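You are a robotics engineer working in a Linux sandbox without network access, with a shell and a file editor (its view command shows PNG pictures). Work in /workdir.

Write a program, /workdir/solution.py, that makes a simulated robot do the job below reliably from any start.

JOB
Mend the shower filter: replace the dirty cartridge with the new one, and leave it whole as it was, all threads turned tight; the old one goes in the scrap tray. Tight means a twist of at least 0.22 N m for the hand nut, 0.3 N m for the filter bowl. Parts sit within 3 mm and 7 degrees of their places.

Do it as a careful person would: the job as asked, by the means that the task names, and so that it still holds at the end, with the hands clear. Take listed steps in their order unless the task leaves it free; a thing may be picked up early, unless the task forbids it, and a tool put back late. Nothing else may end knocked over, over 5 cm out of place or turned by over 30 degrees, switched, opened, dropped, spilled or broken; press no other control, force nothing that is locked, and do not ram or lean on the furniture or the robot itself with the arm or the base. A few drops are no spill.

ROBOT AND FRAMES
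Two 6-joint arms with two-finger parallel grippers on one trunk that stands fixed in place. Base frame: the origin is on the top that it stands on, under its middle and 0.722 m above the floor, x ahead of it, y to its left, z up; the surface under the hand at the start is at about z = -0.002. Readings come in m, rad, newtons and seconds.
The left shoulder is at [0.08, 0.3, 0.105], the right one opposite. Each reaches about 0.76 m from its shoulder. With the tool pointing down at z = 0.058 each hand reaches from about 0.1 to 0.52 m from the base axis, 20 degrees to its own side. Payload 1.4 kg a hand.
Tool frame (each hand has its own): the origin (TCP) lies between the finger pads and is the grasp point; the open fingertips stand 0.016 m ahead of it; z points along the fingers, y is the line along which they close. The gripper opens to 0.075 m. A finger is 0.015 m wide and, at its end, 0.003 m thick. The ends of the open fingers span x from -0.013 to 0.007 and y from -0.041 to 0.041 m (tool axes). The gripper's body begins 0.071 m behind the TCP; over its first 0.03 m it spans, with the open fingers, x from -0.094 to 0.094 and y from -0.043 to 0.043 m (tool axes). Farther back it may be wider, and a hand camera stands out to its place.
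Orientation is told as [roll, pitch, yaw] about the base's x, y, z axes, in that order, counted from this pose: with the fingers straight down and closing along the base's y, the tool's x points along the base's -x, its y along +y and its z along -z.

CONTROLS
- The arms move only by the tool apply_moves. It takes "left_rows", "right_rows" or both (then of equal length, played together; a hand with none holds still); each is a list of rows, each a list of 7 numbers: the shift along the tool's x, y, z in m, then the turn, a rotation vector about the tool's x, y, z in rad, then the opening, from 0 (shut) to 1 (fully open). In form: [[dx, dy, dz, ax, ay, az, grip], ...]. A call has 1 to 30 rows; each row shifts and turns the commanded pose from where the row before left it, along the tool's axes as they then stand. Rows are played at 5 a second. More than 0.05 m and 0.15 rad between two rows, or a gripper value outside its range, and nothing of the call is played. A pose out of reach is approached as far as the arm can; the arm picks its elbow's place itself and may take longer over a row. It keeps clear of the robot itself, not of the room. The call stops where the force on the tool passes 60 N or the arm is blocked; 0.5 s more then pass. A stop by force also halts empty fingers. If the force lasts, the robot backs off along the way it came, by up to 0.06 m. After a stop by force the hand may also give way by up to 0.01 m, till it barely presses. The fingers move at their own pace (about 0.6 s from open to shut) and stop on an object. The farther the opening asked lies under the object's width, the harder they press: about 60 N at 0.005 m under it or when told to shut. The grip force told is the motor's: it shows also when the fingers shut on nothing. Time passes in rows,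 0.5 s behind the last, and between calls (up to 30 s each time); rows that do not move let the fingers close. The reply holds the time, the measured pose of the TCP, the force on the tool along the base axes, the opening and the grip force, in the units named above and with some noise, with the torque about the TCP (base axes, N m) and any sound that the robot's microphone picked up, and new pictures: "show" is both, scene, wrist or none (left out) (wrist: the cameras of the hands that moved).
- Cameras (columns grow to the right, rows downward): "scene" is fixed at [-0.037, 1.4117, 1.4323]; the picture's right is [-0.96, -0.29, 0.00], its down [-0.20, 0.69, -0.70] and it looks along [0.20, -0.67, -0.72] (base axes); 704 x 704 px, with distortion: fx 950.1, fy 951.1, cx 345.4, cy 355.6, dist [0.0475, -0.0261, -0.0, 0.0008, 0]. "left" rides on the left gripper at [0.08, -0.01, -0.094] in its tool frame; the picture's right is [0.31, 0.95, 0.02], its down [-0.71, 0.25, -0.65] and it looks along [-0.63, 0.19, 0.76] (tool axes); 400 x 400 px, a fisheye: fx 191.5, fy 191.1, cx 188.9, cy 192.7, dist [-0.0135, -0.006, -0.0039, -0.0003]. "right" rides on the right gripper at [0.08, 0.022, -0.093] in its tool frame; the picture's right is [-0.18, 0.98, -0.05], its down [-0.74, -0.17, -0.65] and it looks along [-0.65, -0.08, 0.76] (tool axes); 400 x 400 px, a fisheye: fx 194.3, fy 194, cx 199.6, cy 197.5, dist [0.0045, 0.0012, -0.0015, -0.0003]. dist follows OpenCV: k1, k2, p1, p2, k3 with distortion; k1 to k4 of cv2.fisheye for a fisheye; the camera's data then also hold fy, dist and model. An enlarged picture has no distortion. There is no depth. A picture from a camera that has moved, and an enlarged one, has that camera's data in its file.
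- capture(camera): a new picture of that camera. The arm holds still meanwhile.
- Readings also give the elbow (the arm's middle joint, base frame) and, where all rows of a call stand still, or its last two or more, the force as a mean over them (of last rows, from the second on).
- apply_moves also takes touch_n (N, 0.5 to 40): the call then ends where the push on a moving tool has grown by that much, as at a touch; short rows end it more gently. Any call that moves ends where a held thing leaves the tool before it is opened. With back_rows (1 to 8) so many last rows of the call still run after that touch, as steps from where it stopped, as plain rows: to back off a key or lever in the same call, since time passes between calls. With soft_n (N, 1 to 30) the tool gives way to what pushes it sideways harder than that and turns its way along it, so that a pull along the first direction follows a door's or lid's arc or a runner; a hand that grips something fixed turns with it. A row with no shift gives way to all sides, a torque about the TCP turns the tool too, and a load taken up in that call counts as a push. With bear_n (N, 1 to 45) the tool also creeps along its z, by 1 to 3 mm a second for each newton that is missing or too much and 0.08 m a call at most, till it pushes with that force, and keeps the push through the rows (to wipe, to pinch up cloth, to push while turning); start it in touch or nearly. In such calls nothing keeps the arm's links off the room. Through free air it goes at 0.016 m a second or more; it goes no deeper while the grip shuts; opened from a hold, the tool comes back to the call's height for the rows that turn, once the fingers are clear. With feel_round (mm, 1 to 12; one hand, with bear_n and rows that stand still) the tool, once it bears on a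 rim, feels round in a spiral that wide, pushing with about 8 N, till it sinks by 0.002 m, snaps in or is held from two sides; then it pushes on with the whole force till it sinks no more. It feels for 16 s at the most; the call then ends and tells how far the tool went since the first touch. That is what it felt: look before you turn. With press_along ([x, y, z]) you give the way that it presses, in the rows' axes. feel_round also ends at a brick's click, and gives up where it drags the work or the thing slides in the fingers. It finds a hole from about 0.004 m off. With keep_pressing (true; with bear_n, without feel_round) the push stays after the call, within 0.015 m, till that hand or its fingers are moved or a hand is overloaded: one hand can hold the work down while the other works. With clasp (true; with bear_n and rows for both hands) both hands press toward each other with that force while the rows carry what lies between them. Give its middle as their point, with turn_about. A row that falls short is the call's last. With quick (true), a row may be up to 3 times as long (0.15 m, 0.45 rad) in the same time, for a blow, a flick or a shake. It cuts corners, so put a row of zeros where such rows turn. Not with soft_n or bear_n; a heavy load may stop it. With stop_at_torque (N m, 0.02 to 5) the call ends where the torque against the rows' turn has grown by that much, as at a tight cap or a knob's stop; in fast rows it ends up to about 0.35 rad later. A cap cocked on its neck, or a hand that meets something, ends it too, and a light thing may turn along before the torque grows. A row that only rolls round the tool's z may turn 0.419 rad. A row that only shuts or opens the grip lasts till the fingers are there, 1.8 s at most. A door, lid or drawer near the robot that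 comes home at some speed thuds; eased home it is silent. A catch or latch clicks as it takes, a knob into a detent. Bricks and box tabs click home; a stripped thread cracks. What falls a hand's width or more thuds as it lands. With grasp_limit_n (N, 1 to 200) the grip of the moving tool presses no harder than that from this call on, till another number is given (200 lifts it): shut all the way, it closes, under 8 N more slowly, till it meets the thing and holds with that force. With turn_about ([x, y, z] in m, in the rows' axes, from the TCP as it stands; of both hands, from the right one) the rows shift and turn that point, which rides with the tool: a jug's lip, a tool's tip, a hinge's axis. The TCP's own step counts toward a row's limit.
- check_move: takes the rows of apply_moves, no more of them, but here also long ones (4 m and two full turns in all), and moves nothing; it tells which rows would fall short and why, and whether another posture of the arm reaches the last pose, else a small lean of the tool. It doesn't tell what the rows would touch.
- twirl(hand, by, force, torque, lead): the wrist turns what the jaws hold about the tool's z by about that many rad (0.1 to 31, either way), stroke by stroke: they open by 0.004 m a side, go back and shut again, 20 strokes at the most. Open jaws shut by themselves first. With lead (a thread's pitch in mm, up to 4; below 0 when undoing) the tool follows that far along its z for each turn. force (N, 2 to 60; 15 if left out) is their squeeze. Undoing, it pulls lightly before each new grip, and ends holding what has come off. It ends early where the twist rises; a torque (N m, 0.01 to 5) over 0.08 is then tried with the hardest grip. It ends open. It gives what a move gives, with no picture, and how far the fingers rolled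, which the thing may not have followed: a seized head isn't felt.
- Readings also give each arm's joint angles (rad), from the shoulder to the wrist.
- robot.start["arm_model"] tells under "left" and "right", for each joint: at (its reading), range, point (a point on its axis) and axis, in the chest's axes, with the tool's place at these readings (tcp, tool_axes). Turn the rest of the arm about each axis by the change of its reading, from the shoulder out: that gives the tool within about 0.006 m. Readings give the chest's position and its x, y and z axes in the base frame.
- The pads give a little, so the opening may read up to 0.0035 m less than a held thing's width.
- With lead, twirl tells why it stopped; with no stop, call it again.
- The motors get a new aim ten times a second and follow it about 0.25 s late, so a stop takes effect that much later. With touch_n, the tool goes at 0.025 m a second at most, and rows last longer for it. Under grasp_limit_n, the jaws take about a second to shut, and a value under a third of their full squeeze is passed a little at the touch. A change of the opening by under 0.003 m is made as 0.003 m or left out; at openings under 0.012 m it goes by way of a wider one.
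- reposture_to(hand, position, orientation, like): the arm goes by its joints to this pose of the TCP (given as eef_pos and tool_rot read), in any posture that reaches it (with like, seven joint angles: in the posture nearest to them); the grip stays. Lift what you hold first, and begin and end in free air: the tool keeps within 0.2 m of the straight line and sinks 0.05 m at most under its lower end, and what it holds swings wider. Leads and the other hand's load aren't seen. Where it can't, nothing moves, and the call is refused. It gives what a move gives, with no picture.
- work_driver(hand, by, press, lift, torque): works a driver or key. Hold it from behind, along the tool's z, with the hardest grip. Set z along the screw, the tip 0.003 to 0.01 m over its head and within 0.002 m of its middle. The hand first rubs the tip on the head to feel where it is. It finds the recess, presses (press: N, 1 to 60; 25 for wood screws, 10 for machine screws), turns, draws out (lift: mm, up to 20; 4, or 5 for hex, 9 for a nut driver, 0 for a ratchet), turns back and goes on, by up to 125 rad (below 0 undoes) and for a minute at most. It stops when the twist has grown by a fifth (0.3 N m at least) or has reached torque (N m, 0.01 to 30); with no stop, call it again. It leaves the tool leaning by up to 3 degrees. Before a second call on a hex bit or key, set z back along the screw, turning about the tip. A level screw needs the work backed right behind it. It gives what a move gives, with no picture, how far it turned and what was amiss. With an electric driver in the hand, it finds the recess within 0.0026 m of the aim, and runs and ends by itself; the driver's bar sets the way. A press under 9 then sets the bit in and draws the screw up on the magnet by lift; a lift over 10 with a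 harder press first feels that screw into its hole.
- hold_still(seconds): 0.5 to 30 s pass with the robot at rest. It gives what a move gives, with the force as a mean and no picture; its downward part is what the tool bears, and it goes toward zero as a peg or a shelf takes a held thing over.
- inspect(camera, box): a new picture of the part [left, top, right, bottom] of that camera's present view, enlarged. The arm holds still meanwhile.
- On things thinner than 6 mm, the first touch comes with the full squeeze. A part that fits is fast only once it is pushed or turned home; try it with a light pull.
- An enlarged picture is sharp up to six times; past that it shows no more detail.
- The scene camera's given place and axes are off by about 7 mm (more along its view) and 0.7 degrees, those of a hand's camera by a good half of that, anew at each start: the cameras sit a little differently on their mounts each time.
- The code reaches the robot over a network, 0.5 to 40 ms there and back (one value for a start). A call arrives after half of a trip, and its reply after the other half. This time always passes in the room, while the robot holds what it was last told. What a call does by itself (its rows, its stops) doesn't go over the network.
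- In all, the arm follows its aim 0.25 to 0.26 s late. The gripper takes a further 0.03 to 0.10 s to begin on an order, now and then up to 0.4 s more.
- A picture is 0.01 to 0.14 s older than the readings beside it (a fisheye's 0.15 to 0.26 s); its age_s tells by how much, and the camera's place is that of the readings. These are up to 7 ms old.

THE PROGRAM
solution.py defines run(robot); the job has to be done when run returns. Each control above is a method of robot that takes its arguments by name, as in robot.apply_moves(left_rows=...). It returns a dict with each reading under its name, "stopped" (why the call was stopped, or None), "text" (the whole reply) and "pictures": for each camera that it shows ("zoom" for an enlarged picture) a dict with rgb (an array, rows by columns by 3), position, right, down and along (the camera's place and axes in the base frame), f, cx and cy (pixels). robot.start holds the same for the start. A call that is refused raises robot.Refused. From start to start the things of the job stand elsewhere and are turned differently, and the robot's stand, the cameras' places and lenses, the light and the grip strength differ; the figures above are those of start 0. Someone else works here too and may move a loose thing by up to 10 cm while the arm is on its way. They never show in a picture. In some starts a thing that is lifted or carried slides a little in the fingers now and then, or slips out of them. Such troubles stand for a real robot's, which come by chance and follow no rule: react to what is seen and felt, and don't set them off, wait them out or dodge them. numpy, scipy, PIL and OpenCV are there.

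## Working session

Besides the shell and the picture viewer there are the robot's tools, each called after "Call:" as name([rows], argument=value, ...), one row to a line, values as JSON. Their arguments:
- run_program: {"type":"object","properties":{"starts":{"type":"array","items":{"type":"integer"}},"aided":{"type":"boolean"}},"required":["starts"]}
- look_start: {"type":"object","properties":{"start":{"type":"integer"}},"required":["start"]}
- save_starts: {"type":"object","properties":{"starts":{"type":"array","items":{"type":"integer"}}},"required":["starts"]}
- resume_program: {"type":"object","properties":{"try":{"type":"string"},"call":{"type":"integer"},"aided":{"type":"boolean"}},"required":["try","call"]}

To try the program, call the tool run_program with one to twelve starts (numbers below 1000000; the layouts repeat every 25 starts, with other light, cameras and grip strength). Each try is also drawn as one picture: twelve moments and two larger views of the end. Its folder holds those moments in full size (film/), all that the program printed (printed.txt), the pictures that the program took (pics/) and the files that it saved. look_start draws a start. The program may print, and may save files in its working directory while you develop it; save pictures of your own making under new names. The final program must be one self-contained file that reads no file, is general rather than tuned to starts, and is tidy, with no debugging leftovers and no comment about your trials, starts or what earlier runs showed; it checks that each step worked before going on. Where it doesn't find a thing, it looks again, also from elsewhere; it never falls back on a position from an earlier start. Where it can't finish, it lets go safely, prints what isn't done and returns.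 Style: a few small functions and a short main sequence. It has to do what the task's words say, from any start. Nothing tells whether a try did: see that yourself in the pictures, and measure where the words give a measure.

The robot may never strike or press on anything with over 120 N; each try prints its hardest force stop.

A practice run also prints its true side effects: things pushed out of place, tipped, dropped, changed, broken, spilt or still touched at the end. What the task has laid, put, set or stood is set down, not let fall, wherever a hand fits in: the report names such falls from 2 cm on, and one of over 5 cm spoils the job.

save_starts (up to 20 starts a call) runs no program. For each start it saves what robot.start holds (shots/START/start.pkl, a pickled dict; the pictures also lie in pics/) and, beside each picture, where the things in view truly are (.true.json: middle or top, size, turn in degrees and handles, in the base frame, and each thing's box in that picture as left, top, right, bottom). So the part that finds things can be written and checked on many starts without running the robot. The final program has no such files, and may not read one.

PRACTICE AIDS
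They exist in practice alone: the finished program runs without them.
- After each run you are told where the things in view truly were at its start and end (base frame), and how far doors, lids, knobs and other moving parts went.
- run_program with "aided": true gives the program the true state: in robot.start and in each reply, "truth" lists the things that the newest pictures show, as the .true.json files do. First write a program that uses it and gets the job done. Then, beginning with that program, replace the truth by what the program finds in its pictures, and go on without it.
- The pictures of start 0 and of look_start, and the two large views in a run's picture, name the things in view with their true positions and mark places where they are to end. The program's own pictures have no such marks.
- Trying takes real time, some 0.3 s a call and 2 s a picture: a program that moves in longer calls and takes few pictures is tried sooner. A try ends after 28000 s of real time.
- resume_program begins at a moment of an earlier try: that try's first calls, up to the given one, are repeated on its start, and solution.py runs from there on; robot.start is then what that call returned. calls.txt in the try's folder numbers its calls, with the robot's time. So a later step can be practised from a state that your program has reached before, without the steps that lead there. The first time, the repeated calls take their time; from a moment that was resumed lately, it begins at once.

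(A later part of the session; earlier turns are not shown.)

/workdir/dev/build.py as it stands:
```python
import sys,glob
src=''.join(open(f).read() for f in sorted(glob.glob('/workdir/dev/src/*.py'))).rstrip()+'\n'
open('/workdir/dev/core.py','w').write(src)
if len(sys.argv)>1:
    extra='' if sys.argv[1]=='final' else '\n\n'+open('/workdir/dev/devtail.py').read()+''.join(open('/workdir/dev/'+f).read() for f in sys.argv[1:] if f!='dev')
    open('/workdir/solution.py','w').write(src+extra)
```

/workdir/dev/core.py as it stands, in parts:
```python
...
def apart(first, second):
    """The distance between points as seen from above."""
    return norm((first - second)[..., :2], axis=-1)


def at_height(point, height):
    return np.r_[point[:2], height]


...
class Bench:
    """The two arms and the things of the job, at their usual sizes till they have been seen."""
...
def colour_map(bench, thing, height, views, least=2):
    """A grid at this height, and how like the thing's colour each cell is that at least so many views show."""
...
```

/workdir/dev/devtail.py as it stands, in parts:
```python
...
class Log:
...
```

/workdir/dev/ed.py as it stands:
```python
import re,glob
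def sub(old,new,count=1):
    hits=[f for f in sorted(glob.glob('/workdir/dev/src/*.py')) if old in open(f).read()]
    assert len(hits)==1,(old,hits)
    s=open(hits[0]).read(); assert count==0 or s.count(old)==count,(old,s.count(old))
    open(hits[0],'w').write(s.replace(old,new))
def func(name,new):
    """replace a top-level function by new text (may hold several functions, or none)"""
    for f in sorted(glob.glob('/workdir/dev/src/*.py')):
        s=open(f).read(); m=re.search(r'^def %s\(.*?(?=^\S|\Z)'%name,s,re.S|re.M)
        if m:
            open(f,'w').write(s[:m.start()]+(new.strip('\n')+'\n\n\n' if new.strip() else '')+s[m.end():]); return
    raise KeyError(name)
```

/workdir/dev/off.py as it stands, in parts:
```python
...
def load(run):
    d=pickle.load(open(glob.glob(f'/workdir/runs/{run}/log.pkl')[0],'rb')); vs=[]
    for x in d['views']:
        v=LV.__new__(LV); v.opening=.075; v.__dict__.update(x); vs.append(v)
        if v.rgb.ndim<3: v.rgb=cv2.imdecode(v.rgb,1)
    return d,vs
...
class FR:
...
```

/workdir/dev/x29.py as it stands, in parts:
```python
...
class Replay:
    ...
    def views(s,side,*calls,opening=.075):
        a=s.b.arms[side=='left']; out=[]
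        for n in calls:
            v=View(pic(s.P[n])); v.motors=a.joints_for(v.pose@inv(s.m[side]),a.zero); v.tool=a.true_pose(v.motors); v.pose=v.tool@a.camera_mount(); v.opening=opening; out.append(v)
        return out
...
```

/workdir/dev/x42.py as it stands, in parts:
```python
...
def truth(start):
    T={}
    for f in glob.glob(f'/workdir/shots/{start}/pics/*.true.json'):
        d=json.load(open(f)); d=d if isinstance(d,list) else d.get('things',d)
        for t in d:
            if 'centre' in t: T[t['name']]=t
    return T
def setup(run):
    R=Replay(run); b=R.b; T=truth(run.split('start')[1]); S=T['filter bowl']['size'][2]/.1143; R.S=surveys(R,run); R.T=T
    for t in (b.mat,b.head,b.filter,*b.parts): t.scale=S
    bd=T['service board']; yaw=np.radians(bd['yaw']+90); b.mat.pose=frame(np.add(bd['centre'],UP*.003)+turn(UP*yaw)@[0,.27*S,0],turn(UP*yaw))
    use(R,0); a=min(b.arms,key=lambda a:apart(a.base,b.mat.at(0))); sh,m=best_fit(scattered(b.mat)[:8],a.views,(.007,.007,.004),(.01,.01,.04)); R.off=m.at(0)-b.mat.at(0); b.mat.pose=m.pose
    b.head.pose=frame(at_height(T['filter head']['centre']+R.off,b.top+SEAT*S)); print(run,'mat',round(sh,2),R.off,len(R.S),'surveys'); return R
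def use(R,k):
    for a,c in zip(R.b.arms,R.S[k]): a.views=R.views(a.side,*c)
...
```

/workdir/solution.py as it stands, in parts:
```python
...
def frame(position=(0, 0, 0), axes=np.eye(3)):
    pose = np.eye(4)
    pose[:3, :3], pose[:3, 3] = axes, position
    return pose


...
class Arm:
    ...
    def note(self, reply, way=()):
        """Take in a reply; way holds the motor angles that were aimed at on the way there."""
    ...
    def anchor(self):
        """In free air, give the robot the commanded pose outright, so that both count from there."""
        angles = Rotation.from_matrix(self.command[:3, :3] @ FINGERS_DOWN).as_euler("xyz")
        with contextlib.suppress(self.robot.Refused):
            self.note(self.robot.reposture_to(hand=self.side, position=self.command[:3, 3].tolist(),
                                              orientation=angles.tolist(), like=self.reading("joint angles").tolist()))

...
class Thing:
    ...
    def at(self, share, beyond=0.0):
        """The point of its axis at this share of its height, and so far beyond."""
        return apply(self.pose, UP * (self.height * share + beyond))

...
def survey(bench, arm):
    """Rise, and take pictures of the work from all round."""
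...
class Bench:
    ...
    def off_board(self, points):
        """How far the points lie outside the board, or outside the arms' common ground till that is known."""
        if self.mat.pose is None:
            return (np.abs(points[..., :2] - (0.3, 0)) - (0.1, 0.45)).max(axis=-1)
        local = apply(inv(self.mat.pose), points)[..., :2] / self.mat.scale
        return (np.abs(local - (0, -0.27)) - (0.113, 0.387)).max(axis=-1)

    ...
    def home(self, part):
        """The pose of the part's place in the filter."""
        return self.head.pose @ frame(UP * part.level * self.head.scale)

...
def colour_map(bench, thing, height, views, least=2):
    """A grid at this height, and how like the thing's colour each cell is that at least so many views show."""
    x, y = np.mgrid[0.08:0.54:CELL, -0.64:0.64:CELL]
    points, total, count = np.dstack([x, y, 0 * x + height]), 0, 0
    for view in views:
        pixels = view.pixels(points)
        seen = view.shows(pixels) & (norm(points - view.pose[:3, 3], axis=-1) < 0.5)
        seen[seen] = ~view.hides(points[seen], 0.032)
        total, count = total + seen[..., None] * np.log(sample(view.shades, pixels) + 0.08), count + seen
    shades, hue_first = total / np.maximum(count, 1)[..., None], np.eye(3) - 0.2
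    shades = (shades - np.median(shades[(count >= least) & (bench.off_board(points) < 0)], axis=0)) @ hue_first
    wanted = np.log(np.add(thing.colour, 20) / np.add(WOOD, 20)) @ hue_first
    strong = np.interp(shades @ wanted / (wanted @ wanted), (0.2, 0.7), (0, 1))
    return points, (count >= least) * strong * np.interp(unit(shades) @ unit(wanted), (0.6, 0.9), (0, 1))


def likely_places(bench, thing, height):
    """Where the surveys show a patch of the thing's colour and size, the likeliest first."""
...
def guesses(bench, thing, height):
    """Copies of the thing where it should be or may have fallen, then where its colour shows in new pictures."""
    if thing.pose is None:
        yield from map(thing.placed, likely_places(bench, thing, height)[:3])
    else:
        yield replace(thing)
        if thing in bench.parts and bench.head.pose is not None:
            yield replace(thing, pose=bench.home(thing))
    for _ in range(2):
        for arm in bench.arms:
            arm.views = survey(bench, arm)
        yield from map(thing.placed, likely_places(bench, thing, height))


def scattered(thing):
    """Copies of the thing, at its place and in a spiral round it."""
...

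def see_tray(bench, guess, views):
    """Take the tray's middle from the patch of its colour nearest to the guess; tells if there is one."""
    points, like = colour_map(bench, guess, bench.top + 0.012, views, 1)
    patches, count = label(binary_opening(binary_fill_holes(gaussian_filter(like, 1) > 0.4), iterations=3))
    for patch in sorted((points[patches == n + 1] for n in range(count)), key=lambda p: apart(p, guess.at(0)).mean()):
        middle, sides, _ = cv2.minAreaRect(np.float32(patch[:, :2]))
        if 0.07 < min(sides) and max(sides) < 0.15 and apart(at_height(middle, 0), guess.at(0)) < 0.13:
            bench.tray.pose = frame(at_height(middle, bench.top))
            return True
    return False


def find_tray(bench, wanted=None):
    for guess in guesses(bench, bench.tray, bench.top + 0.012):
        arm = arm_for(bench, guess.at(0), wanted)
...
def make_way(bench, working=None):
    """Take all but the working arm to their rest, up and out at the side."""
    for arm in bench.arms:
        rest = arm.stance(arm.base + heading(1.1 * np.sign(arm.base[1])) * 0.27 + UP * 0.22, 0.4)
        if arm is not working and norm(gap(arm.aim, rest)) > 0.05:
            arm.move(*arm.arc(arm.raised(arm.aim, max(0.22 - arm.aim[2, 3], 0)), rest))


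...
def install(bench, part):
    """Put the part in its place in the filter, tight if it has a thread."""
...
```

View /tmp/m.png

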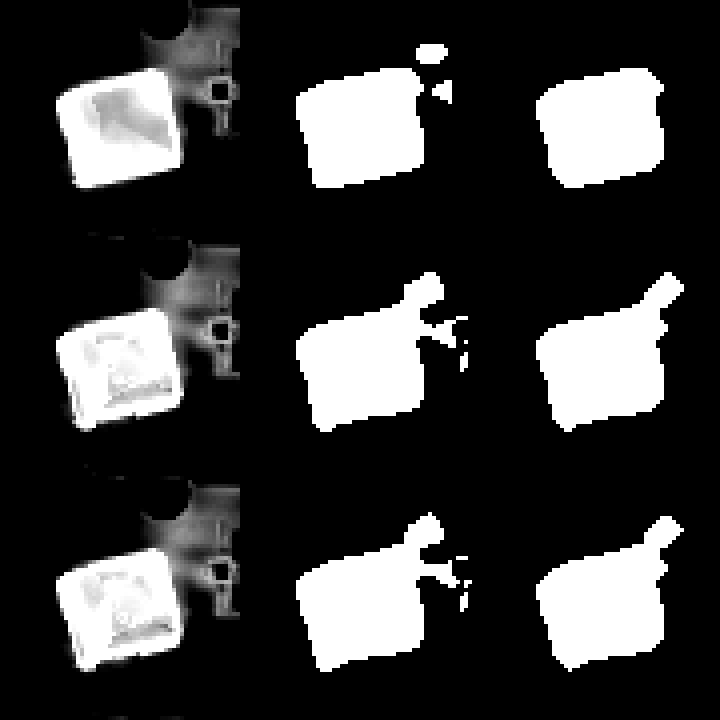

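```bash
cd /workdir/dev; cat > x44.py <<'E'
from off import *
st=pickle.load(open('/workdir/shots/594/start.pkl','rb')); b=Bench(FR(st)); rows=[]; seen=set()
def mid(P,like,th,g):
    L,n=label(binary_opening(binary_fill_holes(gaussian_filter(like,1)>th),iterations=3))
    for p in sorted((P[L==k+1] for k in range(n)),key=lambda p:apart(p,g).mean()):
        m,s,_=cv2.minAreaRect(np.float32(p[:,:2]))
        if .07<min(s) and max(s)<.15 and apart(at_height(m,0),g)<.13: return apart(at_height(m,0),g)*1e3
    return 99
for f in sorted(glob.glob('/workdir/runs/0[34]*/log.pkl'))[::-1]:
    run=f.split('/')[-2]
    if run.split('_')[1] in seen: continue
    try: d,vs=load(run)
    except Exception: continue
    mats=[x for x in d.get('fits',[]) if x[3]['name']=='mat']
    if not mats: continue
    b.mat.pose,b.mat.scale=mats[-1][3]['pose'],mats[-1][3]['scale']; i=41
    while i+3<=len(vs):
        V=vs[i:i+3]; t=V[2].truth.get('scrap tray')
        if t and all(v.fisheye and v.tool is not None and apart(v.tool[:3,3],np.array(t['centre']))<.06 and v.tool[2,3]<.19 for v in V):
            P,like=colour_map(b,b.tray,b.top+.012,V,1); r=[mid(P,like,th,np.array(t['centre'])) for th in(.4,.5,.6,.7)]; rows.append(r); i+=3; seen.add(run.split('_')[1])
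            if max(r)-min(r)>5 or max(r)>20: print(run,V[0].n,np.round(r))
        else: i+=1
rows=np.array(rows); print(len(seen),len(rows),np.median(rows,0),(rows==99).sum(0))
E
timeout 550 python3 x44.py 2>&1 | tail -25
```

```text
10 14 [7.8103 8.0623 8.0623 8.3154] [0 0 0 0]
```

Call:
save_starts(starts=[550,554,555,557,558,559,562,563,566,568,572,577,578,586,589,592,595,598,600,605])

```text
shots/550: start.pkl, pics/000_scene.true.json, pics/000_right.true.json, pics/000_left.true.json
shots/554: start.pkl, pics/000_scene.true.json, pics/000_right.true.json, pics/000_left.true.json
shots/555: start.pkl, pics/000_scene.true.json, pics/000_right.true.json, pics/000_left.true.json
shots/557: start.pkl, pics/000_scene.true.json, pics/000_right.true.json, pics/000_left.true.json
shots/558: start.pkl, pics/000_scene.true.json, pics/000_right.true.json, pics/000_left.true.json
shots/559: start.pkl, pics/000_scene.true.json, pics/000_right.true.json, pics/000_left.true.json
shots/562: start.pkl, pics/000_scene.true.json, pics/000_right.true.json, pics/000_left.true.json
shots/563: start.pkl, pics/000_scene.true.json, pics/000_right.true.json, pics/000_left.true.json
shots/566: start.pkl, pics/000_scene.true.json, pics/000_right.true.json, pics/000_left.true.json
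shots/568: start.pkl, 
shots/572: start.pkl, 
shots/577: start.pkl, pics/000_scene.true.json, pics/000_right.true.json, pics/000_left.true.json
shots/578: start.pkl, pics/000_scene.true.json, pics/000_right.true.json, pics/000_left.true.json
shots/586: start.pkl, pics/000_scene.true.json, pics/000_right.true.json, pics/000_left.true.json
shots/589: start.pkl, pics/000_scene.true.json, pics/000_right.true.json, pics/000_left.true.json
shots/592: start.pkl, pics/000_scene.true.json, pics/000_right.true.json, pics/000_left.true.json
shots/595: start.pkl, pics/000_scene.true.json, pics/000_right.true.json, pics/000_left.true.json
shots/598: start.pkl, pics/000_scene.true.json, pics/000_right.true.json, pics/000_left.true.json
shots/600: start.pkl, pics/000_scene.true.json, pics/000_right.true.json, pics/000_left.true.json
shots/605: start.pkl, pics/000_scene.true.json, pics/000_right.true.json, pics/000_left.true.json
```

```bash
cd /workdir/dev; cat > x45.py <<'E'
from x42 import *
import io,contextlib
def mid(P,like,th,g):
    L,n=label(binary_opening(binary_fill_holes(gaussian_filter(like,1)>th),iterations=3))
    for p in sorted((P[L==k+1] for k in range(n)),key=lambda p:apart(p,g).mean()):
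        m,s,_=cv2.minAreaRect(np.float32(p[:,:2]))
        if .07<min(s) and max(s)<.15 and apart(at_height(m,0),g)<.13: return round(apart(at_height(m,0),g)*1e3)
    return 99
for d in sorted(glob.glob('/workdir/runs/049_*')+glob.glob('/workdir/runs/056_*'))[int(sys.argv[1])::2]:
    run=d.split('/')[-1]
    try:
        with contextlib.redirect_stdout(io.StringIO()): R=setup(run)
        g=np.array(R.T['scrap tray']['centre'])+R.off
    except Exception as e: print(run,'skip',repr(e)[:40]); continue
    b=R.b; caps=[c for c,f in R.P.items() if 'zoom' not in f]; out=[]; i=41
    while i+3<=len(caps) and len(out)<4:
        c=caps[i:i+3]; sides={R.P[n].split('_')[-1][:-4] for n in c}
        if c[2]-c[0]==6 and c[1]-c[0]==3 and len(sides)==1:
            V=R.views(sides.pop(),*c)
            if all(apart(v.tool[:3,3],g)<.06 for v in V):
                P,like=colour_map(b,b.tray,b.top+.012,V,1); out.append([mid(P,like,th,g) for th in(.4,.6,.8)]); i+=2
        i+=1
    print(run,*out,flush=True)
E
export OMP_NUM_THREADS=1 OPENBLAS_NUM_THREADS=1; timeout 560 python3 x45.py 0 > /tmp/a.txt 2>&1 & timeout 560 python3 x45.py 1 > /tmp/b.txt 2>&1; wait; cat /tmp/a.txt /tmp/b.txt | sort
```

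```text
049_start550 [2, 1, 2] [1, 1, 1] [2, 1, 1]
049_start554 [1, 2, 1] [1, 2, 1] [1, 2, 1]
049_start555 [8, 7, 7] [3, 3, 99] [7, 8, 8]
049_start557 [5, 6, 5] [4, 5, 5] [5, 5, 5]
049_start558 [3, 2, 2] [3, 2, 2] [2, 3, 2]
049_start559 [6, 5, 6] [3, 3, 5] [5, 3, 3]
049_start562 [5, 4, 4] [4, 4, 3] [2, 3, 3]
049_start563 [3, 3, 3] [3, 2, 4] [4, 4, 4]
049_start566 [1, 1, 2] [1, 1, 1] [0, 0, 1]
049_start568 skip KeyError('filter bowl')
049_start569 [3, 4, 4]
049_start572 skip KeyError('filter bowl')
056_start577 [6, 4, 6] [4, 6, 6] [4, 6, 4]
056_start578 [4, 4, 6] [4, 4, 5] [5, 4, 99]
056_start585 [2, 4, 4] [2, 3, 3] [4, 4, 5]
056_start586 [10, 10, 10] [10, 11, 10] [10, 11, 10]
056_start589 [5, 4, 5] [6, 5, 3] [5, 4, 1]
056_start590 skip FileNotFoundError(2, 'No such file or di
056_start592 [7, 8, 10] [7, 7, 9] [7, 8, 8]
056_start594 [6, 5, 5] [8, 5, 5] [99, 6, 4] [99, 5, 4]
056_start595 [4, 4, 2] [3, 2, 4] [2, 2, 4]
056_start598 [2, 1, 1] [2, 2, 1] [3, 3, 2]
056_start600 [2, 2, 2] [0, 1, 2] [0, 2, 2]
056_start605 [7, 6, 7] [3, 3, 3] [4, 4, 4]
```

```bash
cd /workdir/dev; cp -r src src_v7; cat > p27.py <<'E'
from ed import *
sub('''            arm.views = survey(bench, arm)
        yield from''','''            arm.views = survey(bench, arm)
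        if thing is bench.bowl:  # its wall is clear, so when it stands it shows by its cap
            for cap in likely_places(bench, thing, bench.top + 0.87 * thing.height)[:2]:
                yield replace(thing, pose=frame(at_height(cap, bench.top)))
        yield from''')
sub('''    shades = (shades - np.median(shades[(count >= least) & (bench.off_board(points) < 0)], axis=0)) @ hue_first
''','''    outside = np.where(count >= least, bench.off_board(points), np.inf)
    shades = (shades - np.median(shades[outside <= max(outside.min(), 0)], axis=0)) @ hue_first
''')
func('see_tray','''
def see_tray(bench, guess, views):
    """Take the tray's middle from the patch of its colour nearest to the guess; tells if there is one."""
    points, like = colour_map(bench, guess, bench.top + 0.012, views, 1)
    for least in (0.6, 0.4, 0.8):
        numbers, count = label(binary_opening(binary_fill_holes(gaussian_filter(like, 1) > least), iterations=3))
        patches = [points[numbers == n + 1] for n in range(count)]
        for patch in sorted(patches, key=lambda cells: apart(cells, guess.at(0)).mean()):
            middle, sides, _ = cv2.minAreaRect(np.float32(patch[:, :2]))
            if 0.07 < min(sides) and max(sides) < 0.15 and apart(at_height(middle, 0), guess.at(0)) < 0.13:
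                bench.tray.pose = frame(at_height(middle, bench.top))
                return True
    return False
''')
E
python3 p27.py; python3 build.py; cat > x46.py <<'E'
from x42 import *
R=setup('056_start594'); b=R.b; use(R,1)
for p in (b.spacer,b.nut,b.block,b.new,b.dirty): print(p.name,(likely_places(b,p,b.top+min(p.height/2,p.radius))[:,:2]*100).round().astype(int).tolist())
print((likely_places(b,b.bowl,b.top+.87*b.bowl.height)[:,:2]*100).round().astype(int).tolist())
R=setup('056_start585'); b=R.b; pickle.dump(([(a.mount,a.errors) for a in b.arms],b.mat.pose,b.head.pose,b.head.scale),open('/workdir/dev/cal585.pkl','wb'))
E
python3 x46.py; cat > e19.py <<'E'
def run(robot):
    now=robot.start; log=R[0]=Log(robot); log.start=pickle.load(open('/workdir/shots/585/start.pkl','rb')); b=Bench(log)
    cal,b.mat.pose,b.head.pose,S=pickle.load(open('/workdir/dev/cal585.pkl','rb'))
    for a,(m,e) in zip(b.arms,cal):
        a.mount,a.errors=m,e; a.note(now); a.slack=a.slack*0; a.note(now); a.command,a.aim=a.read_pose,a.pose; a.anchor()
    b.worker=b.arms[0]
    for t in (b.mat,b.head,*b.parts): t.scale=S
    for p in (b.nut,b.block,b.spacer,b.new): p.pose=b.home(p)
    b.bowl.pose=frame((.2,.075,b.top)); b.tray.pose=frame((.363,-.355,b.top)); b.dirty.pose=b.tray.pose
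    out=sys.stdout; sys.stdout=open('out.txt','w',buffering=1)
    install(b,b.bowl); make_way(b); sys.stdout=out; print('done')
E
python3 build.py e19.py; sed -n 1012,1018p ../runs/056_start585/calls.txt
```

```text
056_start594 mat 0.68 [ 0.0023 -0.0044 -0.002 ] 5 surveys
spacer disc [[20, 10], [41, 52], [54, -42], [30, 46], [46, -1], [48, 6]]
hand nut [[28, 34], [37, 2], [28, 10], [30, 0], [35, 11], [28, 16]]
carbon block [[36, 33], [20, 8], [29, 24], [31, 44], [42, -16], [41, -20]]
new cartridge [[25, -18], [18, 14], [18, 26], [44, 38], [45, 60], [36, -25]]
dirty cartridge [[28, 26], [28, 15], [34, 10], [34, 4], [28, 34], [30, 0]]
[[32, 47], [46, 6], [44, -4], [38, 24], [46, 43], [40, 34]]
056_start585 mat 0.69 [-0.0012 -0.0063 -0.0016] 13 surveys
1012 1541.8 s inspect
1013 1545.0 s apply_moves
1014 1545.7 s reposture_to
1015 1545.7 s inspect
1016 1551.0 s apply_moves
1017 1551.8 s reposture_to
1018 1551.8 s inspect
```

Call:
resume_program(try="056_start585", call=1017, aided=true)

```text
start 585: the program ran to its end; ended at 1972 s after 255 calls; force stops 0; side effects: none; picture: runs/059_start585/film.png
truly, at the start (base frame, m): new cartridge middle [0.385, -0.506, 0.026], turned -147.0 degrees; spacer disc middle [0.282, -0.11, 0.08], turned -76.0 degrees; carbon block middle [0.282, -0.11, 0.1], turned -76.0 degrees; hand nut middle [0.282, -0.11, 0.122], turned -107.0 degrees; filter bowl middle [0.282, -0.11, 0.098], turned -76.0 degrees; dirty cartridge middle [0.282, -0.11, 0.058], turned -76.0 degrees; scrap tray top [0.363, -0.35, 0.012], turned 79.0 degrees; scrap tray middle [0.363, -0.35, 0.02], turned 79.0 degrees; filter leaflet middle [0.458, 0.229, 0.129], turned -74.0 degrees; service board middle [0.3, -0.184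, 0.006], turned -76.0 degrees; teal t-shirt middle [0.568, -0.215, 0.029], its own corners (two of the hem, then the upper outer ends) [[0.641, -0.187, -0.002], [0.587, -0.218, -0.002], [0.524, -0.132, -0.002], [0.648, -0.267, -0.002]], the middle of its top edge [0.482, -0.199, 0.003], 20% lying open; filter head middle [0.282, -0.11, 0.066], turned -76.0 degrees; cedar block middle [0.475, -0.068, 0.008], turned 96.0 degrees; folded yellow t-shirt middle [0.634, -0.474, 0.048], turned 116.0 degrees; folded red t-shirt middle [0.649, -0.462, 0.023], turned 109.0 degrees; linen tray middle [0.65, -0.459, 0.003], turned 104.0 degrees
truly, at the end (base frame, m): new cartridge middle [0.282, -0.11, 0.058], turned -76.0 degrees; spacer disc middle [0.281, -0.11, 0.08], turned -120.0 degrees; carbon block middle [0.282, -0.11, 0.1], turned -111.0 degrees; hand nut middle [0.282, -0.11, 0.12], turned -20.0 degrees; filter bowl middle [0.282, -0.11, 0.098], turned 23.0 degrees; dirty cartridge middle [0.361, -0.351, 0.03], turned -124.0 degrees; scrap tray top [0.363, -0.35, 0.012], turned 79.0 degrees; scrap tray middle [0.363, -0.35, 0.02], turned 79.0 degrees; service board middle [0.3, -0.184, 0.006], turned -76.0 degrees; filter leaflet middle [0.458, 0.229, 0.129], turned -74.0 degrees
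done
```

```bash
cd /workdir/dev; grep -E "fit best|STOP|SOUND" ../runs/059_start585/out.txt | cut -c1-110 | head -14; python3 build.py final; cp ../solution.py final_v8.py; diff final_v7.py final_v8.py | grep -c '^[<>]'; awk 'length>120' final_v8.py | wc -l; python3 -c "import ast;ast.parse(open('final_v8.py').read())"; grep -nE "open\(|pickle|truth" final_v8.py
```

```text
11    fit best1 filter bowl 0.13 at [197.2  76.   63.2] d [-2.8  1.  -1.2] tilt [-0.1  0.6] s0.997 err [-51.8 
11    fit best38 filter bowl 0.17 at [198.2  78.5  68.4] d [1.  2.5 5.1] tilt [-20.5  83.5] s0.998 err [-50.8 
11    fit best38 filter bowl 0.22 at [192.5  64.9  76.3] d [ -5.7 -13.6   7.9] tilt [-18.5  75.5] s0.999 err [
11    fit best38 filter bowl 0.21 at [189.1  67.   80.4] d [-3.4  2.1  4.1] tilt [-19.   79.8] s0.999 err [-59
20    fit best1 filter bowl 0.22 at [ 281.7 -116.1   94.1] d [ 0.9  0.2 -2.2] tilt [0.7 1.4] s0.998 err [  32.
110    fit best1 filter bowl 0.57 at [252.    5.3  63.9] d [ 4.   5.3 -0.5] tilt [0.1 0.5] s0.993 err [ 3.  -2
119    fit best1 hand nut 0.65 at [ 285.3 -112.9  119.4] d [ 4.5  3.4 -0.2] tilt [0.1 0.8] s0.999 err [ 3.3 -2
  STOP call 216 stopped in row 5 (right hand): the torque grew by the amount asked; the commanded pose is now 
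254    fit best1 filter bowl 0.56 at [ 285.2 -113.1   95.7] d [-0.  -0.1 -0.4] tilt [0.1 0.6] s0.994 err [ 3.2
20
0
```

Call:
run_program(starts=[604,607,608,609,610,612,613,616,618,619,622,628])

```text
start 604: the program ran to its end; ended at 1876 s after 1238 calls; force stops 0; side effects: none; picture: runs/060_start604/film.png
truly, at the start (base frame, m): new cartridge middle [0.18, -0.21, 0.016], turned 123.0 degrees; spacer disc middle [0.338, 0.243, 0.075], turned -101.0 degrees; carbon block middle [0.338, 0.243, 0.094], turned -101.0 degrees; filter bowl middle [0.337, 0.243, 0.092], turned -101.0 degrees; dirty cartridge middle [0.338, 0.243, 0.053], turned -101.0 degrees; scrap tray top [0.374, 0.106, 0.007], turned -99.0 degrees; filter head middle [0.337, 0.243, 0.061], turned -101.0 degrees; folded yellow t-shirt middle [0.526, -0.233, 0.029], turned 80.0 degrees; blue dish middle [0.459, -0.412, 0.002], turned 78.0 degrees; folded red t-shirt middle [0.517, -0.224, 0.007], turned 77.0 degrees; linen tray middle [0.52, -0.228, -0.001], turned 79.0 degrees; service board middle [0.322, 0.17, 0.001], turned -101.0 degrees; scrap tray middle [0.374, 0.106, 0.014], turned -99.0 degrees; cedar block middle [0.588, 0.202, 0.003], turned 113.0 degrees; filter leaflet middle [0.622, 0.483, 0.125], turned -101.0 degrees; teal t-shirt middle [0.55, 0.028, 0.025], its own corners (two of the hem, then the upper outer ends) [[0.628, 0.022, -0.006], [0.566, 0.017, -0.006], [0.545, 0.122, -0.006], [0.6, -0.054, -0.006]], the middle of its top edge [0.479, 0.078, -0.001], 20% lying open
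truly, at the end (base frame, m): new cartridge middle [0.335, 0.244, 0.053], turned 136.0 degrees; spacer disc middle [0.336, 0.244, 0.075], turned -129.0 degrees; carbon block middle [0.335, 0.244, 0.094], turned -103.0 degrees; filter bowl middle [0.336, 0.244, 0.092], turned -31.0 degrees; dirty cartridge middle [0.375, 0.107, 0.025], turned -68.0 degrees; scrap tray top [0.374, 0.107, 0.007], turned -99.0 degrees; blue dish middle [0.459, -0.412, 0.002], turned 78.0 degrees; filter head middle [0.336, 0.244, 0.061], turned -102.0 degrees
The filter is mended and the dirty cartridge is in the scrap tray.

start 607: the program ran to its end; ended at 1901 s after 1232 calls; force stops 0; side effects: none; picture: runs/060_start607/film.png
truly, at the start (base frame, m): new cartridge middle [0.208, -0.228, 0.024], turned -79.0 degrees; spacer disc middle [0.333, 0.208, 0.078], turned -104.0 degrees; carbon block middle [0.333, 0.208, 0.097], turned -104.0 degrees; filter bowl middle [0.333, 0.208, 0.096], turned 167.0 degrees; dirty cartridge middle [0.333, 0.208, 0.056], turned -104.0 degrees; scrap tray top [0.33, 0.073, 0.01], turned 75.0 degrees; folded yellow t-shirt middle [0.505, -0.276, 0.036], turned 78.0 degrees; filter head middle [0.333, 0.208, 0.063], turned -104.0 degrees; folded red t-shirt middle [0.495, -0.266, 0.013], turned 75.0 degrees; linen tray middle [0.498, -0.271, 0.0], turned 76.0 degrees; blue dish middle [0.407, -0.427, 0.004], turned 77.0 degrees; service board middle [0.316, 0.135, 0.003], turned -104.0 degrees; scrap tray middle [0.33, 0.073, 0.017], turned 75.0 degrees; cedar block middle [0.562, 0.135, 0.005], turned 131.0 degrees; filter leaflet middle [0.625, 0.433, 0.127], turned -105.0 degrees; teal t-shirt middle [0.538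, -0.016, 0.027], its own corners (two of the hem, then the upper outer ends) [[0.616, -0.025, -0.004], [0.554, -0.028, -0.004], [0.537, 0.078, -0.004], [0.585, -0.099, -0.004]], the middle of its top edge [0.47, 0.037, 0.001], 20% lying open
truly, at the end (base frame, m): new cartridge middle [0.332, 0.209, 0.056], turned 50.0 degrees; spacer disc middle [0.333, 0.209, 0.078], turned -107.0 degrees; carbon block middle [0.333, 0.209, 0.097], turned -102.0 degrees; hand nut middle [0.333, 0.209, 0.118], turned -98.0 degrees; filter bowl middle [0.333, 0.209, 0.095], turned 12.0 degrees; dirty cartridge middle [0.331, 0.074, 0.028], turned -57.0 degrees; scrap tray top [0.329, 0.073, 0.01], turned 75.0 degrees; blue dish middle [0.407, -0.427, 0.004], turned 77.0 degrees; filter head middle [0.333, 0.209, 0.063], turned -105.0 degrees
The filter is mended and the dirty cartridge is in the scrap tray.

start 608: the program ran to its end; ended at 2242 s after 1494 calls; force stops 0; side effects: none; picture: runs/060_start608/film.png
truly, at the start (base frame, m): new cartridge middle [0.243, -0.299, 0.02], turned -102.0 degrees; spacer disc middle [0.346, 0.126, 0.074], turned -104.0 degrees; carbon block middle [0.346, 0.126, 0.093], turned -104.0 degrees; filter bowl middle [0.346, 0.126, 0.092], turned 97.0 degrees; dirty cartridge middle [0.346, 0.126, 0.052], turned -104.0 degrees; scrap tray top [0.411, -0.014, 0.006], turned 174.0 degrees; folded yellow t-shirt middle [0.516, -0.359, 0.026], turned 78.0 degrees; folded red t-shirt middle [0.507, -0.349, 0.005], turned 75.0 degrees; linen tray middle [0.51, -0.355, -0.004], turned 76.0 degrees; filter head middle [0.346, 0.126, 0.06], turned -104.0 degrees; filter leaflet middle [0.654, 0.346, 0.123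], turned -104.0 degrees; blue dish middle [0.414, -0.524, -0.001], turned 72.0 degrees; teal t-shirt middle [0.551, -0.1, 0.023], its own corners (two of the hem, then the upper outer ends) [[0.628, -0.109, -0.008], [0.566, -0.112, -0.008], [0.55, -0.006, -0.008], [0.597, -0.183, -0.008]], the middle of its top edge [0.482, -0.046, -0.003], 20% lying open; service board middle [0.328, 0.052, 0.0], turned -104.0 degrees; scrap tray middle [0.411, -0.014, 0.013], turned 174.0 degrees; cedar block middle [0.629, 0.077, 0.002], turned 38.0 degrees
truly, at the end (base frame, m): new cartridge middle [0.345, 0.125, 0.052], turned -148.0 degrees; spacer disc middle [0.346, 0.126, 0.074], turned -165.0 degrees; carbon block middle [0.345, 0.126, 0.093], turned -54.0 degrees; hand nut middle [0.345, 0.126, 0.114], turned 18.0 degrees; filter bowl middle [0.345, 0.126, 0.091], turned -9.0 degrees; dirty cartridge middle [0.41, -0.015, 0.024], turned -129.0 degrees; scrap tray top [0.41, -0.014, 0.006], turned 174.0 degrees; blue dish middle [0.414, -0.524, -0.001], turned 72.0 degrees; folded yellow t-shirt middle [0.516, -0.359, 0.026], turned 78.0 degrees; folded red t-shirt middle [0.507, -0.349, 0.005], turned 75.0 degrees; linen tray middle [0.51, -0.355, -0.004], turned 76.0 degrees
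Trying again, as the left arm was stopped in row 8 (left hand): the held thing left the tool.
Trying again, as the left arm was stopped in row 6 (left hand): the held thing left the tool.
The filter is mended and the dirty cartridge is in the scrap tray.

start 609: the program ran to its end; ended at 2271 s after 1459 calls; force stops 0; side effects: none; picture: runs/060_start609/film.png
truly, at the start (base frame, m): new cartridge middle [0.229, -0.2, 0.024], turned -71.0 degrees; spacer disc middle [0.338, 0.226, 0.083], turned -95.0 degrees; carbon block middle [0.336, 0.227, 0.102], turned -97.0 degrees; filter bowl middle [0.337, 0.226, 0.101], turned 86.0 degrees; dirty cartridge middle [0.342, 0.226, 0.061], turned -101.0 degrees; scrap tray top [0.372, 0.068, 0.01], turned -3.0 degrees; filter head middle [0.341, 0.226, 0.068], turned -95.0 degrees; blue dish middle [0.437, -0.388, 0.004], turned 88.0 degrees; folded yellow t-shirt middle [0.539, -0.231, 0.031], turned 83.0 degrees; cedar block middle [0.515, 0.235, 0.006], turned 102.0 degrees; folded red t-shirt middle [0.529, -0.222, 0.01], turned 81.0 degrees; linen tray middle [0.532, -0.227, 0.001], turned 82.0 degrees; service board middle [0.314, 0.154, 0.004], turned -98.0 degrees; scrap tray middle [0.372, 0.068, 0.017], turned -3.0 degrees; filter leaflet middle [0.613, 0.482, 0.128], turned -96.0 degrees; teal t-shirt middle [0.548, 0.03, 0.027], its own corners (two of the hem, then the upper outer ends) [[0.626, 0.029, -0.003], [0.564, 0.02, -0.004], [0.537, 0.124, -0.004], [0.602, -0.048, -0.004]], the middle of its top edge [0.474, 0.077, 0.001], 20% lying open
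truly, at the end (base frame, m): new cartridge middle [0.325, 0.229, 0.056], turned -4.0 degrees; spacer disc middle [0.324, 0.228, 0.079], turned -101.0 degrees; carbon block middle [0.324, 0.229, 0.098], turned -96.0 degrees; filter bowl middle [0.325, 0.229, 0.096], turned -117.0 degrees; dirty cartridge middle [0.374, 0.07, 0.028], turned -124.0 degrees; scrap tray top [0.372, 0.068, 0.01], turned -3.0 degrees; blue dish middle [0.437, -0.388, 0.004], turned 88.0 degrees; filter head middle [0.325, 0.229, 0.064], turned -100.0 degrees
Trying again, as the spacer disc sticks on the rod.
The filter is mended and the dirty cartridge is in the scrap tray.

start 610: the program ran to its end; ended at 1817 s after 1203 calls; force stops 0; side effects: none; picture: runs/060_start610/film.png
truly, at the start (base frame, m): new cartridge middle [0.385, -0.506, 0.026], turned -147.0 degrees; spacer disc middle [0.282, -0.11, 0.08], turned -76.0 degrees; carbon block middle [0.282, -0.11, 0.1], turned -76.0 degrees; hand nut middle [0.282, -0.11, 0.122], turned -107.0 degrees; filter bowl middle [0.282, -0.11, 0.098], turned -76.0 degrees; dirty cartridge middle [0.282, -0.11, 0.058], turned -76.0 degrees; scrap tray top [0.363, -0.35, 0.012], turned 79.0 degrees; scrap tray middle [0.363, -0.35, 0.02], turned 79.0 degrees; filter leaflet middle [0.458, 0.229, 0.129], turned -74.0 degrees; service board middle [0.3, -0.184, 0.006], turned -76.0 degrees; teal t-shirt middle [0.568, -0.215, 0.029], its own corners (two of the hem, then the upper outer ends) [[0.641, -0.187, -0.002], [0.587, -0.218, -0.002], [0.524, -0.132, -0.002], [0.648, -0.267, -0.002]], the middle of its top edge [0.482, -0.199, 0.003], 20% lying open; filter head middle [0.282, -0.11, 0.066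], turned -76.0 degrees; cedar block middle [0.475, -0.068, 0.008], turned 96.0 degrees; folded yellow t-shirt middle [0.634, -0.474, 0.048], turned 116.0 degrees; folded red t-shirt middle [0.649, -0.462, 0.023], turned 109.0 degrees; linen tray middle [0.65, -0.459, 0.003], turned 104.0 degrees
truly, at the end (base frame, m): new cartridge middle [0.282, -0.111, 0.058], turned -76.0 degrees; spacer disc middle [0.282, -0.111, 0.08], turned -108.0 degrees; carbon block middle [0.282, -0.11, 0.1], turned -92.0 degrees; hand nut middle [0.282, -0.111, 0.12], turned -71.0 degrees; filter bowl middle [0.282, -0.111, 0.098], turned -43.0 degrees; dirty cartridge middle [0.363, -0.35, 0.03], turned -123.0 degrees; scrap tray top [0.363, -0.35, 0.012], turned 79.0 degrees; scrap tray middle [0.363, -0.35, 0.02], turned 79.0 degrees; service board middle [0.3, -0.184, 0.006], turned -76.0 degrees; filter leaflet middle [0.458, 0.229, 0.129], turned -74.0 degrees
truly, parts that move: brown carton left wall turns from 90 (shut) to 0 (open) degrees: 2 at the start, 2 to 2 on the way, 2 at the end; brown carton left bottom flap turns from 90 (shut) to 0 (open) degrees: 0 at the start, 0 to 0 on the way, 0 at the end; brown carton front bottom flap turns from 90 (shut) to 0 (open) degrees: 0 at the start, 0 to 0 on the way, 0 at the end; brown carton back wall turns from 90 (shut) to 0 (open) degrees: 178 at the start, 178 to 178 on the way, 178 at the end; brown carton back bottom flap turns from 90 (shut) to 0 (open) degrees: 0 at the start, 0 to 0 on the way, 0 at the end; brown carton right bottom flap turns from 90 (shut) to 0 (open) degrees: -0 at the start, -0 to -0 on the way, -0 at the end
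Trying again, as the right arm was stopped in row 12 (right hand): the held thing left the tool.
The filter is mended and the dirty cartridge is in the scrap tray.

start 612: the program ran to its end; ended at 1896 s after 1228 calls; force stops 0; side effects: none; picture: runs/060_start612/film.png
truly, at the start (base frame, m): new cartridge middle [0.304, -0.242, 0.024], turned 19.0 degrees; spacer disc middle [0.338, 0.207, 0.081], turned -97.0 degrees; carbon block middle [0.338, 0.207, 0.101], turned -97.0 degrees; filter bowl middle [0.338, 0.207, 0.099], turned -97.0 degrees; dirty cartridge middle [0.338, 0.207, 0.057], turned -97.0 degrees; scrap tray top [0.386, 0.019, 0.009], turned 83.0 degrees; filter head middle [0.338, 0.207, 0.065], turned -97.0 degrees; folded yellow t-shirt middle [0.563, -0.258, 0.029], turned 84.0 degrees; folded red t-shirt middle [0.553, -0.25, 0.008], turned 82.0 degrees; linen tray middle [0.557, -0.255, -0.001], turned 83.0 degrees; service board middle [0.328, 0.128, 0.002], turned -97.0 degrees; blue dish middle [0.517, -0.436, 0.002], turned 91.0 degrees; filter leaflet middle [0.619, 0.464, 0.126], turned -97.0 degrees; cedar block middle [0.639, 0.194, 0.011], turned -58.0 degrees; scrap tray middle [0.386, 0.019, 0.017], turned 83.0 degrees; teal t-shirt middle [0.567, 0.003, 0.025], its own corners (two of the hem, then the upper outer ends) [[0.645, 0.003, -0.005], [0.584, -0.007, -0.006], [0.555, 0.096, -0.006], [0.623, -0.074, -0.006]], the middle of its top edge [0.493, 0.048, -0.001], 20% lying open
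truly, at the end (base frame, m): new cartridge middle [0.337, 0.207, 0.057], turned 101.0 degrees; spacer disc middle [0.337, 0.207, 0.081], turned -134.0 degrees; carbon block middle [0.337, 0.207, 0.101], turned -72.0 degrees; filter bowl middle [0.337, 0.206, 0.099], turned -16.0 degrees; dirty cartridge middle [0.383, 0.018, 0.028], turned -120.0 degrees; scrap tray top [0.385, 0.019, 0.009], turned 83.0 degrees; filter head middle [0.337, 0.206, 0.065], turned -98.0 degrees; blue dish middle [0.517, -0.436, 0.002], turned 91.0 degrees
The filter is mended and the dirty cartridge is in the scrap tray.

start 613: the program ran to its end; ended at 1879 s after 1254 calls; force stops 0; side effects: none; picture: runs/060_start613/film.png
truly, at the start (base frame, m): new cartridge middle [0.299, -0.003, 0.025], turned -15.0 degrees; spacer disc middle [0.363, 0.274, 0.081], turned -101.0 degrees; carbon block middle [0.363, 0.274, 0.1], turned -101.0 degrees; hand nut middle [0.363, 0.274, 0.124], turned -43.0 degrees; filter bowl middle [0.363, 0.274, 0.099], turned -10.0 degrees; dirty cartridge middle [0.363, 0.274, 0.058], turned -101.0 degrees; scrap tray top [0.391, 0.125, 0.011], turned -83.0 degrees; blue dish middle [0.492, -0.365, 0.004], turned 80.0 degrees; folded red t-shirt middle [0.549, -0.19, 0.016], turned 79.0 degrees; folded yellow t-shirt middle [0.571, -0.194, 0.04], turned 83.0 degrees; linen tray middle [0.554, -0.198, 0.001], turned 80.0 degrees; filter head middle [0.363, 0.274, 0.066], turned -100.0 degrees; teal t-shirt middle [0.58, 0.059, 0.027], its own corners (two of the hem, then the upper outer ends) [[0.658, 0.054, -0.004], [0.596, 0.048, -0.004], [0.574, 0.152, -0.004], [0.631, -0.022, -0.004]], the middle of its top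 edge [0.509, 0.108, 0.001], 20% lying open; service board middle [0.349, 0.198, 0.004], turned -100.0 degrees; scrap tray middle [0.391, 0.125, 0.017], turned -83.0 degrees
truly, at the end (base frame, m): new cartridge middle [0.363, 0.275, 0.058], turned -4.0 degrees; spacer disc middle [0.363, 0.275, 0.081], turned -117.0 degrees; carbon block middle [0.363, 0.274, 0.1], turned 16.0 degrees; hand nut middle [0.363, 0.274, 0.122], turned -135.0 degrees; filter bowl middle [0.363, 0.274, 0.098], turned -114.0 degrees; dirty cartridge middle [0.389, 0.126, 0.029], turned -102.0 degrees; scrap tray top [0.391, 0.125, 0.011], turned -83.0 degrees; filter head middle [0.363, 0.274, 0.066], turned -102.0 degrees; blue dish middle [0.492, -0.365, 0.004], turned 80.0 degrees; service board middle [0.349, 0.198, 0.004], turned -100.0 degrees
Trying again, as the new cartridge sticks on the rod.
The filter is mended and the dirty cartridge is in the scrap tray.

start 616: the program ran to its end; ended at 1943 s after 1334 calls; force stops 0; side effects: none; picture: runs/060_start616/film.png
truly, at the start (base frame, m): new cartridge middle [0.205, -0.382, 0.024], turned -18.0 degrees; spacer disc middle [0.317, 0.031, 0.077], turned -101.0 degrees; carbon block middle [0.317, 0.031, 0.096], turned -101.0 degrees; hand nut middle [0.317, 0.031, 0.116], turned -101.0 degrees; filter bowl middle [0.317, 0.031, 0.094], turned -6.0 degrees; dirty cartridge middle [0.317, 0.031, 0.055], turned -101.0 degrees; scrap tray top [0.259, -0.272, 0.01], turned -120.0 degrees; scrap tray middle [0.259, -0.272, 0.017], turned -120.0 degrees; teal t-shirt middle [0.534, -0.182, 0.027], its own corners (two of the hem, then the upper outer ends) [[0.612, -0.188, -0.003],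 [0.55, -0.193, -0.004], [0.528, -0.089, -0.004], [0.584, -0.263, -0.004]], the middle of its top edge [0.462, -0.132, 0.001], 20% lying open; folded yellow t-shirt middle [0.512, -0.443, 0.032], turned 80.0 degrees; folded red t-shirt middle [0.503, -0.434, 0.01], turned 78.0 degrees; linen tray middle [0.506, -0.439, 0.001], turned 79.0 degrees; filter leaflet middle [0.624, 0.271, 0.128], turned -97.0 degrees; filter head middle [0.317, 0.031, 0.063], turned -101.0 degrees; service board middle [0.304, -0.042, 0.004], turned -101.0 degrees; cedar block middle [0.531, 0.012, 0.006], turned 74.0 degrees
truly, at the end (base frame, m): new cartridge middle [0.317, 0.031, 0.055], turned -89.0 degrees; spacer disc middle [0.316, 0.031, 0.077], turned -152.0 degrees; carbon block middle [0.317, 0.031, 0.096], turned -92.0 degrees; filter bowl middle [0.317, 0.031, 0.094], turned -66.0 degrees; dirty cartridge middle [0.257, -0.272, 0.028], turned -23.0 degrees; scrap tray top [0.258, -0.272, 0.01], turned -120.0 degrees; scrap tray middle [0.258, -0.272, 0.017], turned -120.0 degrees; blue dish middle [0.464, -0.611, 0.003], turned 79.0 degrees; folded yellow t-shirt middle [0.512, -0.443, 0.032], turned 80.0 degrees; folded red t-shirt middle [0.503, -0.434, 0.01], turned 78.0 degrees; linen tray middle [0.506, -0.439, 0.001], turned 79.0 degrees
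The filter is mended and the dirty cartridge is in the scrap tray.

start 618: the program ran to its end; ended at 2123 s after 1410 calls; force stops 0; side effects: none; picture: runs/060_start618/film.png
truly, at the start (base frame, m): 
truly, at the end (base frame, m): new cartridge middle [0.337, -0.128, 0.054], turned 97.0 degrees; spacer disc middle [0.337, -0.128, 0.076], turned -159.0 degrees; carbon block middle [0.337, -0.128, 0.096], turned -83.0 degrees; hand nut middle [0.338, -0.127, 0.117], turned -128.0 degrees; filter bowl middle [0.338, -0.127, 0.094], turned 11.0 degrees; dirty cartridge middle [0.388, -0.394, 0.026], turned -129.0 degrees; scrap tray top [0.391, -0.395, 0.008], turned 19.0 degrees; scrap tray middle [0.391, -0.395, 0.014], turned 19.0 degrees; service board middle [0.349, -0.202, 0.001], turned -82.0 degrees
Trying again, as the spacer disc sticks on the rod.
Trying again, as the fingers missed the spacer disc.
The filter is mended and the dirty cartridge is in the scrap tray.

start 619: the program ran to its end; ended at 6435 s after 2884 calls; force stops 0; side effects: none; picture: runs/060_start619/film.png
truly, at the start (base frame, m): new cartridge middle [0.238, -0.158, 0.03], turned 60.0 degrees; spacer disc middle [0.273, 0.206, 0.086], turned -89.0 degrees; carbon block middle [0.273, 0.206, 0.106], turned -89.0 degrees; filter bowl middle [0.273, 0.207, 0.105], turned 96.0 degrees; dirty cartridge middle [0.273, 0.208, 0.063], turned -92.0 degrees; scrap tray top [0.312, 0.061, 0.015], turned 103.0 degrees; filter head middle [0.273, 0.207, 0.071], turned -91.0 degrees; folded yellow t-shirt middle [0.547, -0.23, 0.035], turned 90.0 degrees; folded red t-shirt middle [0.536, -0.222, 0.014], turned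 88.0 degrees; linen tray middle [0.54, -0.226, 0.005], turned 89.0 degrees; filter leaflet middle [0.514, 0.493, 0.132], turned -89.0 degrees; blue dish middle [0.561, -0.412, 0.009], turned 90.0 degrees; service board middle [0.272, 0.129, 0.008], turned -91.0 degrees; scrap tray middle [0.312, 0.061, 0.022], turned 103.0 degrees; teal t-shirt middle [0.523, 0.031, 0.031], its own corners (two of the hem, then the upper outer ends) [[0.601, 0.04, 0.001], [0.541, 0.024, 0.001], [0.501, 0.123, 0.0], [0.587, -0.039, 0.0]], the middle of its top edge [0.444, 0.068, 0.005], 20% lying open
truly, at the end (base frame, m): new cartridge middle [0.272, 0.208, 0.063], turned 121.0 degrees; spacer disc middle [0.272, 0.208, 0.086], turned -113.0 degrees; carbon block middle [0.272, 0.208, 0.106], turned -51.0 degrees; hand nut middle [0.273, 0.208, 0.128], turned -95.0 degrees; filter bowl middle [0.311, 0.291, 0.044], turned -107.0 degrees; dirty cartridge middle [0.31, 0.063, 0.034], turned -66.0 degrees; scrap tray top [0.312, 0.061, 0.015], turned 103.0 degrees; filter leaflet middle [0.514, 0.503, 0.132], turned -88.0 degrees; filter head middle [0.273, 0.208, 0.071], turned -92.0 degrees
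Trying again, as the left arm was stopped in row 4 (left hand): the held thing left the tool.
Trying again, as the filter bowl is not to be seen.
Trying again, as the filter bowl is not to be seen.
Trying again, as the filter bowl is not to be seen.
Trying again, as the filter bowl is not to be seen.
Trying again, as the filter bowl is not to be seen.
The job is not finished: the filter bowl could not be put where it belongs. Still to do: install the filter bowl, put back the filter.

start 622: the program ran to its end; ended at 2067 s after 1328 calls; force stops 0; side effects: none; picture: runs/060_start622/film.png
truly, at the start (base frame, m): 
truly, at the end (base frame, m): new cartridge middle [0.28, 0.182, 0.054], turned -159.0 degrees; spacer disc middle [0.28, 0.181, 0.076], turned -141.0 degrees; carbon block middle [0.28, 0.182, 0.095], turned -96.0 degrees; hand nut middle [0.281, 0.182, 0.116], turned -30.0 degrees; filter bowl middle [0.281, 0.182, 0.093], turned -84.0 degrees; dirty cartridge middle [0.354, 0.05, 0.026], turned -59.0 degrees; scrap tray top [0.355, 0.051, 0.008], turned -175.0 degrees; filter leaflet middle [0.513, 0.465, 0.125], turned -89.0 degrees; filter head middle [0.281, 0.182, 0.061], turned -91.0 degrees; blue dish middle [0.508, -0.425, 0.001], turned 87.0 degrees
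The filter is mended and the dirty cartridge is in the scrap tray.

start 628: the program ran to its end; ended at 1723 s after 1129 calls; force stops 0; side effects: none; picture: runs/060_start628/film.png
truly, at the start (base frame, m): new cartridge middle [0.341, -0.523, 0.021], turned -95.0 degrees; spacer disc middle [0.277, -0.136, 0.078], turned -81.0 degrees; carbon block middle [0.277, -0.136, 0.099], turned -81.0 degrees; hand nut middle [0.277, -0.136, 0.12], turned -81.0 degrees; filter bowl middle [0.277, -0.136, 0.096], turned -81.0 degrees; dirty cartridge middle [0.277, -0.136, 0.055], turned -81.0 degrees; scrap tray top [0.354, -0.35, 0.006], turned -64.0 degrees; scrap tray middle [0.354, -0.35, 0.013], turned -64.0 degrees; service board middle [0.29, -0.214, 0.0], turned -81.0 degrees; teal t-shirt middle [0.554, -0.268, 0.023], its own corners (two of the hem, then the upper outer ends) [[0.629, -0.246, -0.008], [0.573, -0.273, -0.008], [0.517, -0.182, -0.008], [0.629, -0.327, -0.008]], the middle of its top edge [0.47, -0.245, -0.003], 20% lying open; filter leaflet middle [0.483, 0.182, 0.123], turned -82.0 degrees; filter head middle [0.277, -0.136, 0.063], turned -81.0 degrees; cedar block middle [0.575, -0.072, 0.001], turned 142.0 degrees; folded red t-shirt middle [0.607, -0.511, 0.014], turned 99.0 degrees; folded yellow t-shirt middle [0.633, -0.516, 0.041], turned 101.0 degrees; linen tray middle [0.615, -0.519, -0.003], turned 99.0 degrees
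truly, at the end (base frame, m): new cartridge middle [0.277, -0.136, 0.055], turned -19.0 degrees; spacer disc middle [0.276, -0.136, 0.078], turned -165.0 degrees; carbon block middle [0.276, -0.136, 0.099], turned -12.0 degrees; filter bowl middle [0.277, -0.136, 0.096], turned -41.0 degrees; dirty cartridge middle [0.354, -0.35, 0.025], turned -127.0 degrees; scrap tray top [0.353, -0.35, 0.006], turned -64.0 degrees; scrap tray middle [0.353, -0.35, 0.013], turned -64.0 degrees; service board middle [0.29, -0.214, 0.0], turned -81.0 degrees
The filter is mended and the dirty cartridge is in the scrap tray.
```

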